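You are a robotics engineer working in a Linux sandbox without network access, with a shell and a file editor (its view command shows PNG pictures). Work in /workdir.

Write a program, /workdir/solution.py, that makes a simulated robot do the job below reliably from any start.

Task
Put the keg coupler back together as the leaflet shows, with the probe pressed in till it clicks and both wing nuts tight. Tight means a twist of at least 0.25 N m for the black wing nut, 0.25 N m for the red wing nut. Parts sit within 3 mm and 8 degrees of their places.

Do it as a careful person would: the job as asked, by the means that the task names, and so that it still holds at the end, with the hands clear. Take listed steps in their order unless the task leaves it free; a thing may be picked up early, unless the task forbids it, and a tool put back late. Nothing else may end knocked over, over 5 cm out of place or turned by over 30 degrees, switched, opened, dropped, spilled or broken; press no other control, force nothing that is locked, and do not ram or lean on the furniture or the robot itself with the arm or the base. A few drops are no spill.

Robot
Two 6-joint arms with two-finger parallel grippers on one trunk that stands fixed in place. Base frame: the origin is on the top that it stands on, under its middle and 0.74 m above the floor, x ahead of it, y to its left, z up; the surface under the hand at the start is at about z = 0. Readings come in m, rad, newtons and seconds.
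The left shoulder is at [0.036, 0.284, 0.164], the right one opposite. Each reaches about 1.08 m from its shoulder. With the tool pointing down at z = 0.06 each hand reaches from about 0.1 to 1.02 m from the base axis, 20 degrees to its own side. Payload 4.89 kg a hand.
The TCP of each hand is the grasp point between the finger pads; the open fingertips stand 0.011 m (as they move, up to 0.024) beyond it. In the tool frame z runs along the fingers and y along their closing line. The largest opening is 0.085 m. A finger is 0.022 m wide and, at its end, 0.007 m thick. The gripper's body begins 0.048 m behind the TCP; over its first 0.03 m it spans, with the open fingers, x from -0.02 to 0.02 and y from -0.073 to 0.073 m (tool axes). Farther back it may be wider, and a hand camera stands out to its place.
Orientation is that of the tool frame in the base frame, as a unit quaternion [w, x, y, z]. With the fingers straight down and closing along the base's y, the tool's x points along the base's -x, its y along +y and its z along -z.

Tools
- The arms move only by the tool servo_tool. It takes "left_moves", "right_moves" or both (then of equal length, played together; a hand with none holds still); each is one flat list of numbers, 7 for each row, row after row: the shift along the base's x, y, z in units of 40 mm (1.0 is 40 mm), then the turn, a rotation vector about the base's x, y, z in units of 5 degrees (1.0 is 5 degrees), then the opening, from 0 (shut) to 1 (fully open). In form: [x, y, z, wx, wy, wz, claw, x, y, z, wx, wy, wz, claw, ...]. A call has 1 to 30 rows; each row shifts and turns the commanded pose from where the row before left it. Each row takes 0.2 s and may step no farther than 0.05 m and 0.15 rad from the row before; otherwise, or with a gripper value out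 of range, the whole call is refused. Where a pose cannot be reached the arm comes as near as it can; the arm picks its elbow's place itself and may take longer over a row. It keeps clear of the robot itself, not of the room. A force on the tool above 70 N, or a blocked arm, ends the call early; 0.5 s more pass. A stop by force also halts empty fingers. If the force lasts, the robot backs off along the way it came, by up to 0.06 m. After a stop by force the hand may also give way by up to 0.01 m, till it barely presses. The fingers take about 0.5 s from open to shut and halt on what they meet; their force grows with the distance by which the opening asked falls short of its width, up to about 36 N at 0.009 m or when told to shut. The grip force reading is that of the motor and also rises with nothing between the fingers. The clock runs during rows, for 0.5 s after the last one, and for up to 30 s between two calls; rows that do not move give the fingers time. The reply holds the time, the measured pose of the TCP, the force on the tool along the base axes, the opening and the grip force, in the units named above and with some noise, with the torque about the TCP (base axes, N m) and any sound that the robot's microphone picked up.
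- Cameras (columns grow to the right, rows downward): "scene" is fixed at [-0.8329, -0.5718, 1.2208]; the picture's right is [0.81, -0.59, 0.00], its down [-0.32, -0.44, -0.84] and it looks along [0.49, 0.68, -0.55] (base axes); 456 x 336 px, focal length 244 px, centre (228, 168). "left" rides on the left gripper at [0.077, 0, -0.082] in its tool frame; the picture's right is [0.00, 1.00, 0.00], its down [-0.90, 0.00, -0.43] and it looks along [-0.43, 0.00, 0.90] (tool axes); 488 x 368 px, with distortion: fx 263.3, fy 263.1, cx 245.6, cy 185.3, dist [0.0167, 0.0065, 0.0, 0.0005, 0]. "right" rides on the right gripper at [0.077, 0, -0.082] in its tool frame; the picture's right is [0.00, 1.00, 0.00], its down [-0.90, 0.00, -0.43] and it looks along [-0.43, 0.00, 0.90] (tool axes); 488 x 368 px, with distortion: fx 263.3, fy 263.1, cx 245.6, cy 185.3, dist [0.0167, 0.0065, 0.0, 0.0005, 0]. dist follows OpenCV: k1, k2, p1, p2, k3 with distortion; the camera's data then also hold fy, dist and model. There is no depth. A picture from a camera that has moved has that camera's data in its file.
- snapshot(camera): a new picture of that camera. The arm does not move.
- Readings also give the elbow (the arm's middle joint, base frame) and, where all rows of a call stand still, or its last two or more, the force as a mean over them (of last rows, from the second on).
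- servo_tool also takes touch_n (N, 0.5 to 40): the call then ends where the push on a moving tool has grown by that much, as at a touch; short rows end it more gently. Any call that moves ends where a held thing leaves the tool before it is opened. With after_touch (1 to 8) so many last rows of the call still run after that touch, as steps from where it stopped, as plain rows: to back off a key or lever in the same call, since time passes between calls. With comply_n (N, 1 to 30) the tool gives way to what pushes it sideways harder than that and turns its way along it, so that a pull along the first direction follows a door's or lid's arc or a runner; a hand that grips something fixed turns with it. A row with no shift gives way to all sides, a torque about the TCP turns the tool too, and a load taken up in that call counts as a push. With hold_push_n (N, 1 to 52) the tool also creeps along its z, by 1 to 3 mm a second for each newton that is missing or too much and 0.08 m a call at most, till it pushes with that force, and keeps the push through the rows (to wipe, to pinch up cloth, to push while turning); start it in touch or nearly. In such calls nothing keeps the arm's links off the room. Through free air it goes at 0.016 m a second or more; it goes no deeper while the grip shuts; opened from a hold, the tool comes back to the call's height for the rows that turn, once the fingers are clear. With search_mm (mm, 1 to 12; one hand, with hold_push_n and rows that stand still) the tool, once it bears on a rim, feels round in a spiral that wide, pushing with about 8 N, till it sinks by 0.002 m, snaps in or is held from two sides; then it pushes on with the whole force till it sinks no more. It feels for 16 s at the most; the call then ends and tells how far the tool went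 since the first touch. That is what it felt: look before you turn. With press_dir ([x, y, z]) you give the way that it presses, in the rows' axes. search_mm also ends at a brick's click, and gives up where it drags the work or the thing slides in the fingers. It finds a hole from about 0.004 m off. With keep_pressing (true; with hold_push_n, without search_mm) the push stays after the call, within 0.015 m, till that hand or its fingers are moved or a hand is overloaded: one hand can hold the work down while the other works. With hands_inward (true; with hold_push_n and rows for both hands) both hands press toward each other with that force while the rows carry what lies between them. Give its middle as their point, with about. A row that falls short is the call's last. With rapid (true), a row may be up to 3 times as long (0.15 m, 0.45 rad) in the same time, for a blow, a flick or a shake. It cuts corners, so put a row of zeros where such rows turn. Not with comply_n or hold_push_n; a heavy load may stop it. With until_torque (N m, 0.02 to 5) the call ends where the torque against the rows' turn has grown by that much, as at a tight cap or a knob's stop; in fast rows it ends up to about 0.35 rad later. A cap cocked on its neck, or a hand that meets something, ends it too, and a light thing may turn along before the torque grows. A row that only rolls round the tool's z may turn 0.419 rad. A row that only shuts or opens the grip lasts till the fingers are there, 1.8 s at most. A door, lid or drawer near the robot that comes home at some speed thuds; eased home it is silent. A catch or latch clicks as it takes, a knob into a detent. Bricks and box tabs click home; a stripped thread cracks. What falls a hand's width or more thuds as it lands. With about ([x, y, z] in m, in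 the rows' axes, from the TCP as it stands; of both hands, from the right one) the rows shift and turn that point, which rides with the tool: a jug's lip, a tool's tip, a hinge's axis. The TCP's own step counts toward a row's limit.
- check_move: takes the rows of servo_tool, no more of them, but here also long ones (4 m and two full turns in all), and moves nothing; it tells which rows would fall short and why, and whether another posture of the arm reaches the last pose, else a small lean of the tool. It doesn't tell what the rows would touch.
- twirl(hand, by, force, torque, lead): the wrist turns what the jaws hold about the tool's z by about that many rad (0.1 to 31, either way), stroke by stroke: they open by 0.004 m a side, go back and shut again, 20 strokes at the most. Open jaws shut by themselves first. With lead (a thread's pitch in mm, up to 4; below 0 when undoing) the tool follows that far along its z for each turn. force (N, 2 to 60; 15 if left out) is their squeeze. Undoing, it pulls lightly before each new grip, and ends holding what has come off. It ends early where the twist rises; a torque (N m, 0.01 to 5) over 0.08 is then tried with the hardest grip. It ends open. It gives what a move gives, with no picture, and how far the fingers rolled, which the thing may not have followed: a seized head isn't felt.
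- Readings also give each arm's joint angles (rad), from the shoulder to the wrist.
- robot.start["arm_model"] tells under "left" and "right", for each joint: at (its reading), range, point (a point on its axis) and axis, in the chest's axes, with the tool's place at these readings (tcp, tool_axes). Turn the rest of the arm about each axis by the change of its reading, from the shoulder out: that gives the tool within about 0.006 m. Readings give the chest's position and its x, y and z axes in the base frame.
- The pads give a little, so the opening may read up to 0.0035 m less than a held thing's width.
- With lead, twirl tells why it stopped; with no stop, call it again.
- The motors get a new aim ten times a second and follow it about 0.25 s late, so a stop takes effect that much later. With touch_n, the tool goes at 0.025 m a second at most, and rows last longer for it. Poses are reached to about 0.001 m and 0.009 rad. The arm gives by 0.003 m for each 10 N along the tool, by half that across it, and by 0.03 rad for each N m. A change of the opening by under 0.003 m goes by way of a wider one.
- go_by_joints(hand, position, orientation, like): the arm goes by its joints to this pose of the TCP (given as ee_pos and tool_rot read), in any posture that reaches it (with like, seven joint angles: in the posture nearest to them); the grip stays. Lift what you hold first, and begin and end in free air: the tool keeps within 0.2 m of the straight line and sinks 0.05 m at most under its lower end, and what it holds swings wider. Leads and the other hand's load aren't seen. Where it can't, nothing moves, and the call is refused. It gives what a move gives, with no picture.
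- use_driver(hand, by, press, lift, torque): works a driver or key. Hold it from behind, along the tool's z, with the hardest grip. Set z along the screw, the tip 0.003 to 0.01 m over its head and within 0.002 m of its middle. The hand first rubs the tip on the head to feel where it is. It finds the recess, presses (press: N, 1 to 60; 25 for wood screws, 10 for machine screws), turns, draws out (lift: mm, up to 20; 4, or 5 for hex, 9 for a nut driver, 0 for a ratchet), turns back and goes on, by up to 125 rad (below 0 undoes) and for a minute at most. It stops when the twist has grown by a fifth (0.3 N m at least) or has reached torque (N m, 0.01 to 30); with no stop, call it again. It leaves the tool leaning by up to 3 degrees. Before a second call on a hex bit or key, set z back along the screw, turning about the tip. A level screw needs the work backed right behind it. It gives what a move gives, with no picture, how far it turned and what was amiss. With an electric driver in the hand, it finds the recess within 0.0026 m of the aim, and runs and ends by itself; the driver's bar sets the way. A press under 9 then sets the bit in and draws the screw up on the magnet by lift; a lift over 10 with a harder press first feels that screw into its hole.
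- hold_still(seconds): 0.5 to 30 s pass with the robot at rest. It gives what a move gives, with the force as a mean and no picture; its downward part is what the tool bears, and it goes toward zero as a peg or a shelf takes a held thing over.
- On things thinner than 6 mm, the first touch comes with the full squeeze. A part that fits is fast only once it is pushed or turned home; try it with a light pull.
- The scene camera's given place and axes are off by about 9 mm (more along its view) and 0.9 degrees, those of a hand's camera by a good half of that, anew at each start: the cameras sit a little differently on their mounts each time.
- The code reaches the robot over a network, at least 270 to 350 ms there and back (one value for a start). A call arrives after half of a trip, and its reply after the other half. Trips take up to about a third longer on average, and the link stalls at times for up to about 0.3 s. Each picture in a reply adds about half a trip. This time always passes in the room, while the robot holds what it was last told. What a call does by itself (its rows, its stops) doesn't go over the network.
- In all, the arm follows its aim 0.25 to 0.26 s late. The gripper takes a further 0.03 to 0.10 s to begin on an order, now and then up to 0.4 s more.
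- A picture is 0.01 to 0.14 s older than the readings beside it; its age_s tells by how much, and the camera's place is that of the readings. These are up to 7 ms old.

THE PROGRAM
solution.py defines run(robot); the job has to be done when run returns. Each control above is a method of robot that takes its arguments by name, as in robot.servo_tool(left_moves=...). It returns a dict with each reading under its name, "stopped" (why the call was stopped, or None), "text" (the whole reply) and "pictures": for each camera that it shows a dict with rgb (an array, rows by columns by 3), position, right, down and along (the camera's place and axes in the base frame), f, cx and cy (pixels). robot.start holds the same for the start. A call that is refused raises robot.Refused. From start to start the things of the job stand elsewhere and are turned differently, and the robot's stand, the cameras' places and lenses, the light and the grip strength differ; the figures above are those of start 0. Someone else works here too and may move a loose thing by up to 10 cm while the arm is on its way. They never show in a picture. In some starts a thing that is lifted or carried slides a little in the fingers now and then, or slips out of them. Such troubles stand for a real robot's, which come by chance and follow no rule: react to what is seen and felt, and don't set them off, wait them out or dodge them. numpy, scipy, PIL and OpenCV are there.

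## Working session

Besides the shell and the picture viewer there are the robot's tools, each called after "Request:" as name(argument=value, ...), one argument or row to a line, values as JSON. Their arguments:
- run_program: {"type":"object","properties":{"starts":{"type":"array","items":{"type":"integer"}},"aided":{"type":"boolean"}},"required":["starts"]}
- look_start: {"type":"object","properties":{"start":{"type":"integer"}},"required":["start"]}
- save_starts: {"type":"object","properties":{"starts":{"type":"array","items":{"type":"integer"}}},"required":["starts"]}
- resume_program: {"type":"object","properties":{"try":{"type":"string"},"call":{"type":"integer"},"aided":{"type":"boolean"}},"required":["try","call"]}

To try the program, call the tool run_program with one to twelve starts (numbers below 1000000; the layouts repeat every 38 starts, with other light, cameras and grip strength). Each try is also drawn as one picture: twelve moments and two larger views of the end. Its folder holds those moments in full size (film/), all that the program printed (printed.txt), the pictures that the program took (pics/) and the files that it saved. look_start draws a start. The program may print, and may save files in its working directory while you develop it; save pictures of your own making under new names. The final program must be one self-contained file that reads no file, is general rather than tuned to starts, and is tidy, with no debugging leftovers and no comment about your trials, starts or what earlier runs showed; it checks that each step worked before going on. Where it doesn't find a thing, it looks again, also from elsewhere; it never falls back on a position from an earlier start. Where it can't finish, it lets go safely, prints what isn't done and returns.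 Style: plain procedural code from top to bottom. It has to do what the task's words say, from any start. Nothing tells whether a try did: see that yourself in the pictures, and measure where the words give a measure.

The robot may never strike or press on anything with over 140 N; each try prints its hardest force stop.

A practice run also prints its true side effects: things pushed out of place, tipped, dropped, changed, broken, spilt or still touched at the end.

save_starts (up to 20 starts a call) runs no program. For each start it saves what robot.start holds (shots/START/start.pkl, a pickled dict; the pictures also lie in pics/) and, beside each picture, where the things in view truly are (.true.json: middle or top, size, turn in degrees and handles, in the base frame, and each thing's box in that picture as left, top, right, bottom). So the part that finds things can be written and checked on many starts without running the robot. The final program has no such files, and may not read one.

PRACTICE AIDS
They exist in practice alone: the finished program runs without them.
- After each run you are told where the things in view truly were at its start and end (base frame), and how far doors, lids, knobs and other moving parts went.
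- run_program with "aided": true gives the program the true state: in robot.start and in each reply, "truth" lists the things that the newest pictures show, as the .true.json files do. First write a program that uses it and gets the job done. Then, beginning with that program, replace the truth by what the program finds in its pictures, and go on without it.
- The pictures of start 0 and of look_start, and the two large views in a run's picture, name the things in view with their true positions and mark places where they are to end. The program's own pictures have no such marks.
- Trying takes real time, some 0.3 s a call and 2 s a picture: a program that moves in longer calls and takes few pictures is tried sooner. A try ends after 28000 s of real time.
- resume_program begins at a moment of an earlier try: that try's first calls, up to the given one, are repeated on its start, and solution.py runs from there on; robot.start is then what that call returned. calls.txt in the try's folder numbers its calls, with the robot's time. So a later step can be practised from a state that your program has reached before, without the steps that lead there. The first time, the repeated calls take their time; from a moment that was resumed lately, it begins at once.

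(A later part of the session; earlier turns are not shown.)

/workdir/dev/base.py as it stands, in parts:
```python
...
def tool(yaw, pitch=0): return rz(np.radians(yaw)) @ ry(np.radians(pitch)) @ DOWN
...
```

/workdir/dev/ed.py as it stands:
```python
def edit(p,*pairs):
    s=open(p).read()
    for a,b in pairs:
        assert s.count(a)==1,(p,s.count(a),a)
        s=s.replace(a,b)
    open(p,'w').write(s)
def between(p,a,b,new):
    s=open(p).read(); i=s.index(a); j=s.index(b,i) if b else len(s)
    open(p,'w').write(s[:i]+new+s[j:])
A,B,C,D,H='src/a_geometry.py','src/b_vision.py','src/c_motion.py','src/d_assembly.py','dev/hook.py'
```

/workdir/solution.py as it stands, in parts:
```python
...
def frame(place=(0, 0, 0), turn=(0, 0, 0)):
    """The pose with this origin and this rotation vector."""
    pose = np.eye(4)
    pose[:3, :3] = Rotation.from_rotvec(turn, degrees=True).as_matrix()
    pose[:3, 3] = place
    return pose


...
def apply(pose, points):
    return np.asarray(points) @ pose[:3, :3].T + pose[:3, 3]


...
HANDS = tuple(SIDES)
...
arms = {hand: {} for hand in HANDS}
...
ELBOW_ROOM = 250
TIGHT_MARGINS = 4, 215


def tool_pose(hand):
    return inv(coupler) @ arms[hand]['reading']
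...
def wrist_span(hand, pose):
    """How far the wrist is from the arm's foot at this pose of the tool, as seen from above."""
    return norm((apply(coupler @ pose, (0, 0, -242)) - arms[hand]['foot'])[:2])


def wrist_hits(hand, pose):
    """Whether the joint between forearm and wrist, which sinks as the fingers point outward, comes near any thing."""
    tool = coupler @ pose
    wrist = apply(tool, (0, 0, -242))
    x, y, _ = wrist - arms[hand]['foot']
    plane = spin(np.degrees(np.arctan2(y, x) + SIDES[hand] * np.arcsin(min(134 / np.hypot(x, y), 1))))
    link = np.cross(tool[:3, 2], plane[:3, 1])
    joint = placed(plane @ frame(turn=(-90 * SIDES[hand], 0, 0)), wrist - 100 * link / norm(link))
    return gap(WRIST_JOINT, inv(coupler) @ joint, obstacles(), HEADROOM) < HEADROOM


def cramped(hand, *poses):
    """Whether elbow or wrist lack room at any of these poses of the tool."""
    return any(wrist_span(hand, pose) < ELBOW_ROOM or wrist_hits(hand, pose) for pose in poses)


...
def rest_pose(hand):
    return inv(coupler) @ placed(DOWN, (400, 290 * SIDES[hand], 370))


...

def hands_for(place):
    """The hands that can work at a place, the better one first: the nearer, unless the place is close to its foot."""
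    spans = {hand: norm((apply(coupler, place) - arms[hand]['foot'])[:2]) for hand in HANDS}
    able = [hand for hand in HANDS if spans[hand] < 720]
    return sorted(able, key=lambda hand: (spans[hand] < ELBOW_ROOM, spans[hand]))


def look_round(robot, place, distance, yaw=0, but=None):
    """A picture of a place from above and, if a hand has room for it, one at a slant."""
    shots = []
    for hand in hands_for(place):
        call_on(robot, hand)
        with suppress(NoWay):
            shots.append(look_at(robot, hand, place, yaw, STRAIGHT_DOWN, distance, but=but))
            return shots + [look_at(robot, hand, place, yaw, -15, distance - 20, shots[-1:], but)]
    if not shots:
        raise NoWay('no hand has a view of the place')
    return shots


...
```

View /workdir/runs/042_start72/film.png

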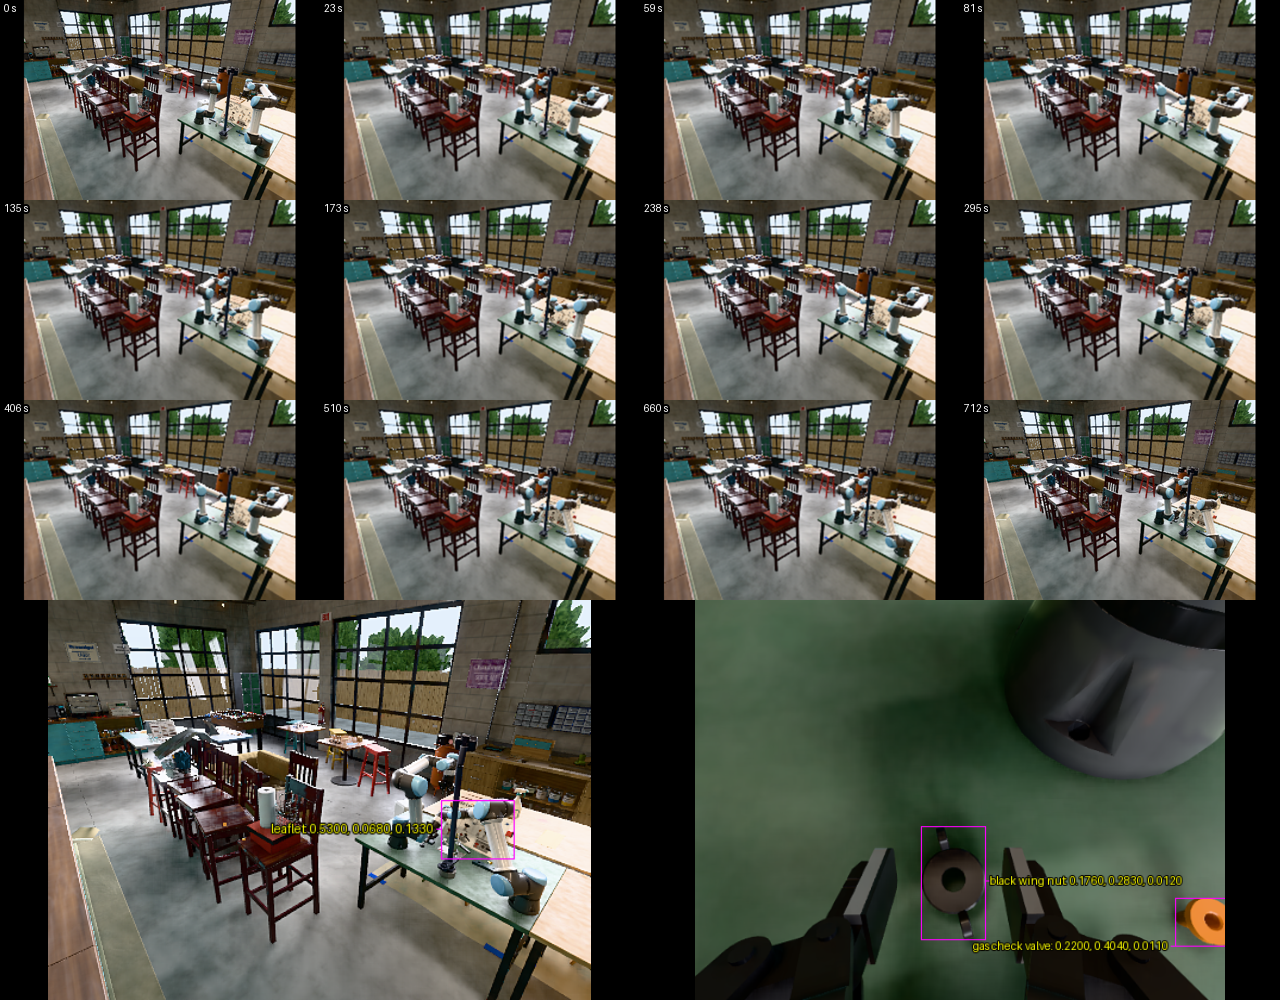

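```bash
cd /workdir; cp -r src dev/src_042; cat > /tmp/e5.py <<'EOF'
exec(open('dev/ed.py').read())
edit(C,
('''TIGHT_MARGINS = 4, 215
''', '''TIGHT_MARGINS = 4, 215
# The wrist's middle in the tool's frame.
WRIST = 0, 0, -242
'''),
("apply(coupler @ pose, (0, 0, -242))", "apply(coupler @ pose, WRIST)"),
("apply(tool, (0, 0, -242))", "apply(tool, WRIST)"),
('''    """Whether elbow or wrist lack room at any of these poses of the tool."""
    return any(wrist_span(hand, pose) < ELBOW_ROOM or wrist_hits(hand, pose) for pose in poses)
''', '''    """Whether elbow or wrist lack room at any of these poses, or the wrist is under the other hand at rest."""
    other = rest_pose(HANDS[hand == 'left'])[:2, 3]
    return any(wrist_span(hand, pose) < ELBOW_ROOM or norm(apply(pose, WRIST)[:2] - other) < 120
               or wrist_hits(hand, pose) for pose in poses)
'''))
between(D, 'def hands_for(place):', 'def look_round(', '''def hands_for(place):
    """The hands that can work at a place, the nearer one first; the other has no room close to that one's foot."""
    spans = {hand: norm((apply(coupler, place) - arms[hand]['foot'])[:2]) for hand in HANDS}
    near, far = sorted(HANDS, key=spans.get)
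    return [near, far] if spans[far] < 720 and spans[near] > 200 else [near]


''')
EOF
python /tmp/e5.py; awk 'length>120{print FILENAME": "FNR": "length}' src/*.py
python - <<'EOF'
import re
s=open('/workdir/dev/t74.py').read()
s=re.sub(r"cases=\[.*\]\n","cases=[(4,(176,283),5,(265,90)),(7,(178,248),167,(315,40)),(0,(226,-241),-78,(315,40)),(4,(108,-203),126,(265,-60)),(7,(119,275),10,(215,40)),(7,(137,211),-9,(215,40)),(1,(181,-257),0,(215,40)),(0,(140,-230),20,(315,40)),(3,(100,230),0,(265,40)),(0,(170,290),60,(265,40)),(5,(220,404),0,(265,90)),(2,(250,-300),0,(315,40))]\n",s).replace('k::4','k::2')
open('/workdir/dev/t75.py','w').write(s)
EOF
for k in 0 1; do timeout 70 python dev/t75.py $k > /tmp/o75_$k 2>&1 & done; wait; cat /tmp/o75_*; cat src/[a-z]_*.py > solution.py; python -c "import solution" && cp solution.py dev/sol_043.py
```

```text
black nut (176, 283) ['left']   view left [210. 283. 125.  -0.  25.   0.] 289   view left [176. 232. 124.  15.   0.  90.] 276  grasp left [ 5. 25.]  seat [  7.  -0. 144.   0.  25.   0.]  0s
probe (226, -241) ['right', 'left']   view right [ 260. -241.  153.   -0.   25.    0.] 353   view right [ 209. -211.  133.  -13.   -8.  -60.] 288  grasp right [ 0 15]  seat [  4.  -1. 127.   3.  15. -12.]  1s
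red nut (119, 275) ['left']   view left [149. 258. 125.  13.  22. -30.] 279   view left [119. 224. 124.  15.   0.  90.] 265  grasp left [-5. 35.]  seat [  6.  76. 100. -17.  30.  30.]  0s
ball (181, -257) ['right', 'left']   view right [ 215. -257.  144.   -0.   25.    0.] 306   view right [ 156. -213.  118.  -13.   -8.  -60.] 269  grasp right [ 0 25]  seat [ -7.   0. 128.   0.   0.   0.]  3s
tailpiece (100, 230) ['left']   view left [134. 230. 131.  -0.  25.   0.] 261   view left [ 56. 205. 130.   8. -13.  30.] 253  grasp left [-60  15]  seat [  5.   0. 165.  -0.  15.   0.]  1s
valve (220, 404) ['left']   view left [254. 404. 123.  -0.  25.   0.] 299   view left [ 264.  429.  122.   -8.   13. -150.] 261  grasp left [ 0 25]  seat [  7.  76. 102. -12.  22.  30.]  0s
red nut (178, 248) ['left', 'right']   view left [212. 248. 125.  -0.  25.   0.] 309   view left [153. 204. 124.  13.  -7.  60.] 277  grasp left [-13.  15.]  seat [  4.  74. 101.  -8.  13.  30.]  0s
black nut (108, -203) ['right', 'left']   view right [ 142. -203.  125.   -0.   25.    0.] 286   view right [  64. -178.  124.   -7.  -13.  -30.] 278  grasp right [-54. -15.]  seat [ -4.  -0. 145.   0. -15.   0.]  0s
red nut (137, 211) ['left', 'right']   view left [171. 211. 125.  -0.  25.   0.] 300   view left [ 93. 186. 124.   8. -13.  30.] 266  grasp left [-9. 15.]  seat [  4.  74. 101.  -7.  13.  30.]  0s
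probe (140, -230) ['right', 'left']   view right [ 174. -230.  153.   -0.   25.    0.] 290   view right [ 123. -200.  133.  -13.   -8.  -60.] 276  grasp right [-75 -15]  seat [ -4.   0. 127.  -1. -15.  -5.]  1s
probe (170, 290) ['left']   view left [204. 290. 153.  -0.  25.   0.] 280   view left [170. 256. 133.  15.   0.  90.] 252  grasp left [-15  25]  seat [  6.   2. 127.  -6.  24.  15.]  0s
retainer (250, -300) ['right']   view right [ 284. -300.  120.   -0.   25.    0.] 350   view right [ 225. -256.  119.  -13.   -8.  -60.] 256  grasp right [ 0 15]  seat [  5.   0. 147.   0.  15.   0.]  0s
```

Request:
run_program(
  starts=[90,93,94,96,99,102,103,106,107,110,111,123],
  aided=false,
)

```text
start 90: the program ran to its end; ended at 1405 s after 720 calls; force stops 0; side effects: none; picture: runs/043_start90/film.png
truly, at the start (base frame, m): brass tailpiece middle [0.409, -0.108, 0.018], turned -160.0 degrees; coupler probe middle [0.162, -0.225, 0.04], turned -25.0 degrees; black wing nut middle [0.214, -0.051, 0.012], turned 129.0 degrees; red wing nut middle [0.031, 0.106, 0.012], turned -144.0 degrees; leaflet middle [0.584, -0.038, 0.133], turned -97.0 degrees; spirit level middle [0.85, 0.05, 0.046], turned 90.0 degrees
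truly, at the end (base frame, m): brass tailpiece middle [0.315, 0.112, 0.101], turned -46.0 degrees; brass tailpiece middle [0.315, 0.041, 0.145], turned -158.0 degrees; coupler probe middle [0.315, 0.04, 0.086], turned -93.0 degrees; black wing nut middle [0.315, 0.041, 0.129], turned 154.0 degrees; red wing nut middle [0.315, 0.112, 0.085], turned -168.0 degrees; leaflet middle [0.584, -0.038, 0.133], turned -97.0 degrees
the probe does not go home
the tailpiece is no longer where it was
the tailpiece has to be taken in another grip
The coupler is back together.

start 93: the program ran to its end; ended at 1169 s after 604 calls; force stops 0; side effects: none; picture: runs/043_start93/film.png
truly, at the start (base frame, m): ball retainer middle [0.413, -0.065, 0.008], turned 100.0 degrees; gas check valve middle [0.385, -0.062, 0.007], turned -127.0 degrees; coupler probe middle [0.076, -0.068, 0.04], turned -57.0 degrees; black wing nut middle [0.423, -0.32, 0.012], turned -148.0 degrees; red wing nut middle [0.19, 0.119, 0.012], turned 60.0 degrees; leaflet middle [0.592, -0.005, 0.133], turned -87.0 degrees
truly, at the end (base frame, m): brass tailpiece middle [0.314, -0.059, 0.145], turned -21.0 degrees; brass tailpiece middle [0.316, 0.012, 0.101], turned 127.0 degrees; coupler probe middle [0.315, -0.06, 0.086], turned -93.0 degrees; black wing nut middle [0.315, -0.059, 0.129], turned 158.0 degrees; red wing nut middle [0.315, 0.012, 0.085], turned -79.0 degrees; leaflet middle [0.592, -0.005, 0.133], turned -87.0 degrees
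the probe does not go home
The coupler is back together.

start 94: the program ran to its end; ended at 1163 s after 594 calls; force stops 0; side effects: none; picture: runs/043_start94/film.png
truly, at the start (base frame, m): coupler probe middle [0.431, -0.038, 0.04], turned 155.0 degrees; leaflet middle [0.589, 0.012, 0.133], turned -84.0 degrees; spirit level middle [0.85, 0.05, 0.046], turned 90.0 degrees
truly, at the end (base frame, m): brass tailpiece middle [0.316, 0.039, 0.145], turned -139.0 degrees; brass tailpiece middle [0.315, 0.112, 0.101], turned 74.0 degrees; coupler probe middle [0.315, 0.04, 0.086], turned 87.0 degrees; black wing nut middle [0.315, 0.04, 0.129], turned -23.0 degrees; red wing nut middle [0.315, 0.112, 0.085], turned 9.0 degrees; leaflet middle [0.589, 0.012, 0.133], turned -84.0 degrees
the tailpiece has to be taken in another grip
The coupler is back together.

start 96: the program ran to its end; ended at 1193 s after 590 calls; force stops 0; side effects: none; picture: runs/043_start96/film.png
truly, at the start (base frame, m): coupler probe middle [0.127, -0.006, 0.04], turned -8.0 degrees; black wing nut middle [0.216, -0.11, 0.012], turned 174.0 degrees; red wing nut middle [0.204, -0.016, 0.012], turned 89.0 degrees; leaflet middle [0.54, 0.129, 0.133], turned -110.0 degrees
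truly, at the end (base frame, m): brass tailpiece middle [0.314, 0.112, 0.101], turned 134.0 degrees; brass tailpiece middle [0.315, 0.042, 0.145], turned 165.0 degrees; coupler probe middle [0.315, 0.04, 0.086], turned -93.0 degrees; black wing nut middle [0.315, 0.041, 0.129], turned 154.0 degrees; red wing nut middle [0.315, 0.112, 0.085], turned 8.0 degrees; leaflet middle [0.54, 0.129, 0.133], turned -110.0 degrees
The coupler is back together.

start 99: the program ran to its end; ended at 1132 s after 577 calls; force stops 0; side effects: none; picture: runs/043_start99/film.png
truly, at the start (base frame, m): leaflet middle [0.554, -0.018, 0.133], turned -100.0 degrees; spirit level middle [0.85, 0.0, 0.046], turned 90.0 degrees
truly, at the end (base frame, m): brass tailpiece middle [0.315, -0.01, 0.145], turned -93.0 degrees; brass tailpiece middle [0.315, 0.062, 0.101], turned -148.0 degrees; coupler probe middle [0.315, -0.01, 0.086], turned -93.0 degrees; black wing nut middle [0.315, -0.009, 0.129], turned -41.0 degrees; red wing nut middle [0.315, 0.062, 0.085], turned 100.0 degrees; leaflet middle [0.554, -0.018, 0.133], turned -100.0 degrees
The coupler is back together.

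start 102: the program ran to its end; ended at 1090 s after 539 calls; force stops 0; side effects: none; picture: runs/043_start102/film.png
truly, at the start (base frame, m): ball retainer middle [0.312, -0.235, 0.008], turned 85.0 degrees; coupler probe middle [0.132, -0.096, 0.04], turned -71.0 degrees; black wing nut middle [0.108, -0.203, 0.012], turned 126.0 degrees; red wing nut middle [0.133, 0.026, 0.012], turned -168.0 degrees; leaflet middle [0.563, -0.093, 0.133], turned -88.0 degrees; spirit level middle [0.8, -0.05, 0.046], turned 90.0 degrees
truly, at the end (base frame, m): brass tailpiece middle [0.265, -0.061, 0.145], turned -85.0 degrees; brass tailpiece middle [0.265, 0.012, 0.101], turned -16.0 degrees; coupler probe middle [0.265, -0.06, 0.086], turned -93.0 degrees; black wing nut middle [0.265, -0.06, 0.129], turned 155.0 degrees; red wing nut middle [0.265, 0.012, 0.085], turned 100.0 degrees; leaflet middle [0.563, -0.093, 0.133], turned -88.0 degrees
The coupler is back together.

start 103: the program ran to its end; ended at 1149 s after 574 calls; force stops 0; side effects: none; picture: runs/043_start103/film.png
truly, at the start (base frame, m): black wing nut middle [0.358, -0.332, 0.012], turned -102.0 degrees; red wing nut middle [0.144, -0.131, 0.012], turned 24.0 degrees; leaflet middle [0.426, -0.064, 0.133], turned -97.0 degrees
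truly, at the end (base frame, m): brass tailpiece middle [0.215, -0.01, 0.145], turned 102.0 degrees; brass tailpiece middle [0.215, 0.062, 0.101], turned 7.0 degrees; coupler probe middle [0.215, -0.01, 0.086], turned -93.0 degrees; black wing nut middle [0.215, -0.01, 0.129], turned 154.0 degrees; red wing nut middle [0.215, 0.062, 0.085], turned -82.0 degrees; leaflet middle [0.426, -0.064, 0.133], turned -97.0 degrees
The coupler is back together.

start 106: the program ran to its end; ended at 1090 s after 571 calls; force stops 0; side effects: none; picture: runs/043_start106/film.png
truly, at the start (base frame, m): coupler probe middle [0.226, -0.241, 0.04], turned -78.0 degrees; black wing nut middle [0.217, 0.103, 0.012], turned 38.0 degrees; red wing nut middle [0.178, 0.248, 0.012], turned 167.0 degrees; leaflet middle [0.494, 0.011, 0.133], turned -80.0 degrees
truly, at the end (base frame, m): brass tailpiece middle [0.315, 0.111, 0.101], turned 165.0 degrees; brass tailpiece middle [0.315, 0.041, 0.145], turned 56.0 degrees; coupler probe middle [0.315, 0.04, 0.086], turned -93.0 degrees; black wing nut middle [0.315, 0.041, 0.129], turned -25.0 degrees; red wing nut middle [0.315, 0.112, 0.085], turned -170.0 degrees; leaflet middle [0.494, 0.011, 0.133], turned -80.0 degrees
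The coupler is back together.

start 107: the program ran to its end; ended at 1171 s after 589 calls; force stops 0; side effects: none; picture: runs/043_start107/film.png
truly, at the start (base frame, m): ball retainer middle [0.396, -0.263, 0.008], turned 72.0 degrees; brass tailpiece middle [0.348, -0.183, 0.018], turned -95.0 degrees; gas check valve middle [0.338, -0.108, 0.016], turned 0.0 degrees; brass tailpiece middle [0.273, 0.079, 0.018], turned -51.0 degrees; black wing nut middle [0.399, -0.001, 0.012], turned 35.0 degrees; red wing nut middle [0.078, -0.08, 0.012], turned 133.0 degrees; leaflet middle [0.575, -0.002, 0.133], turned -82.0 degrees
truly, at the end (base frame, m): brass tailpiece middle [0.315, -0.059, 0.145], turned -69.0 degrees; brass tailpiece middle [0.315, 0.012, 0.101], turned -51.0 degrees; coupler probe middle [0.315, -0.06, 0.086], turned 87.0 degrees; black wing nut middle [0.315, -0.059, 0.129], turned -2.0 degrees; red wing nut middle [0.315, 0.012, 0.085], turned -171.0 degrees; leaflet middle [0.575, -0.002, 0.133], turned -82.0 degrees
The coupler is back together.

start 110: the program ran to its end; ended at 1216 s after 648 calls; force stops 0; side effects: none; picture: runs/043_start110/film.png
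truly, at the start (base frame, m): brass tailpiece middle [0.365, -0.091, 0.018], turned -55.0 degrees; leaflet middle [0.53, 0.068, 0.133], turned -98.0 degrees
truly, at the end (base frame, m): brass tailpiece middle [0.265, 0.089, 0.145], turned -56.0 degrees; brass tailpiece middle [0.265, 0.163, 0.101], turned 34.0 degrees; coupler probe middle [0.265, 0.09, 0.086], turned -93.0 degrees; black wing nut middle [0.265, 0.09, 0.129], turned -10.0 degrees; red wing nut middle [0.265, 0.162, 0.085], turned -56.0 degrees; leaflet middle [0.53, 0.068, 0.133], turned -98.0 degrees
the left hand stopped: stopped in row 7 (left hand): the held thing left the tool; the commanded pose is now the measured one
the valve has to be taken in another grip
The coupler is back together.

start 111: the program ran to its end; ended at 1095 s after 548 calls; force stops 0; side effects: none; picture: runs/043_start111/film.png
truly, at the start (base frame, m): coupler probe middle [0.339, 0.181, 0.04], turned -147.0 degrees; black wing nut middle [0.135, -0.054, 0.012], turned -13.0 degrees; red wing nut middle [0.218, 0.149, 0.012], turned 129.0 degrees; leaflet middle [0.553, 0.048, 0.133], turned -81.0 degrees
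truly, at the end (base frame, m): brass tailpiece middle [0.315, 0.113, 0.101], turned -162.0 degrees; brass tailpiece middle [0.316, 0.041, 0.145], turned 56.0 degrees; coupler probe middle [0.315, 0.04, 0.086], turned -93.0 degrees; black wing nut middle [0.315, 0.04, 0.129], turned -28.0 degrees; red wing nut middle [0.315, 0.112, 0.085], turned 99.0 degrees; leaflet middle [0.553, 0.048, 0.133], turned -81.0 degrees
The coupler is back together.

start 123: the program ran to its end; ended at 1113 s after 571 calls; force stops 0; side effects: none; picture: runs/043_start123/film.png
truly, at the start (base frame, m): coupler probe middle [0.403, -0.31, 0.04], turned 140.0 degrees; leaflet middle [0.48, 0.083, 0.133], turned -98.0 degrees; spirit level middle [0.75, 0.05, 0.046], turned 90.0 degrees
truly, at the end (base frame, m): brass tailpiece middle [0.214, 0.041, 0.145], turned 4.0 degrees; brass tailpiece middle [0.216, 0.112, 0.101], turned 95.0 degrees; coupler probe middle [0.215, 0.04, 0.086], turned 87.0 degrees; black wing nut middle [0.215, 0.041, 0.129], turned -25.0 degrees; red wing nut middle [0.215, 0.112, 0.085], turned 10.0 degrees; leaflet middle [0.48, 0.083, 0.133], turned -98.0 degrees
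The coupler is back together.
```

```bash
cd /workdir; cmp solution.py runs/043_start123/solution.py && cat src/[a-z]_*.py | cmp - solution.py && echo same; grep -n -i "pickle\|open(\|truth\|_log\|TODO\|start [0-9]" solution.py; wc -l solution.py
python - <<'EOF'
import cv2,numpy as np,glob
ims=[]
for s in (90,93,94,96,99,102,103,106,107,110,111,123):
    f=sorted(glob.glob('runs/043_start%d/pics/*.png'%s),key=lambda f:int(f.split('/')[-1].split('_')[0]))[-1]
    im=cv2.resize(cv2.imread(f)[::-1,::-1][44:324,64:424],(396,308)); cv2.putText(im,str(s),(4,18),0,.6,(0,255,255),2); ims.append(im)
cv2.imwrite('v/end043.png',np.vstack([np.hstack(ims[i:i+4]) for i in (0,4,8)]))
EOF
```

```text
same
1913 solution.py
```

View /workdir/v/end043.png

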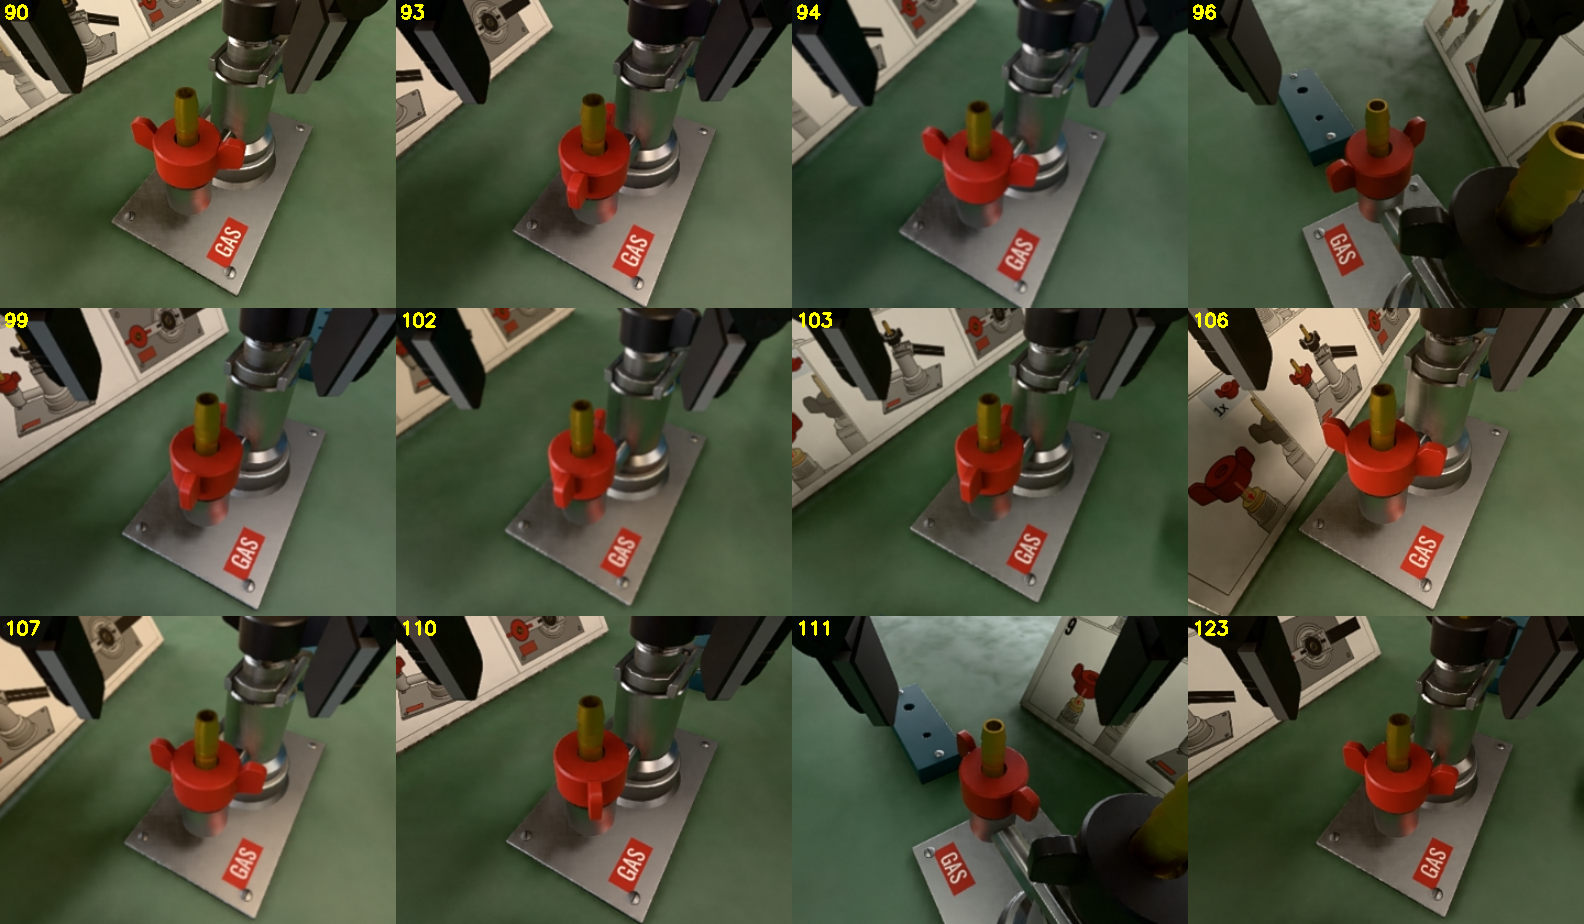

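```bash
cd /workdir && cmp solution.py dev/sol_043.py && echo identical && python3 -m py_compile solution.py && echo compiles && wc -l solution.py && grep -nE "open\(|pickle|truth|np\.load|imread|imwrite" solution.py | head
```

```text
identical
compiles
1913 solution.py
```

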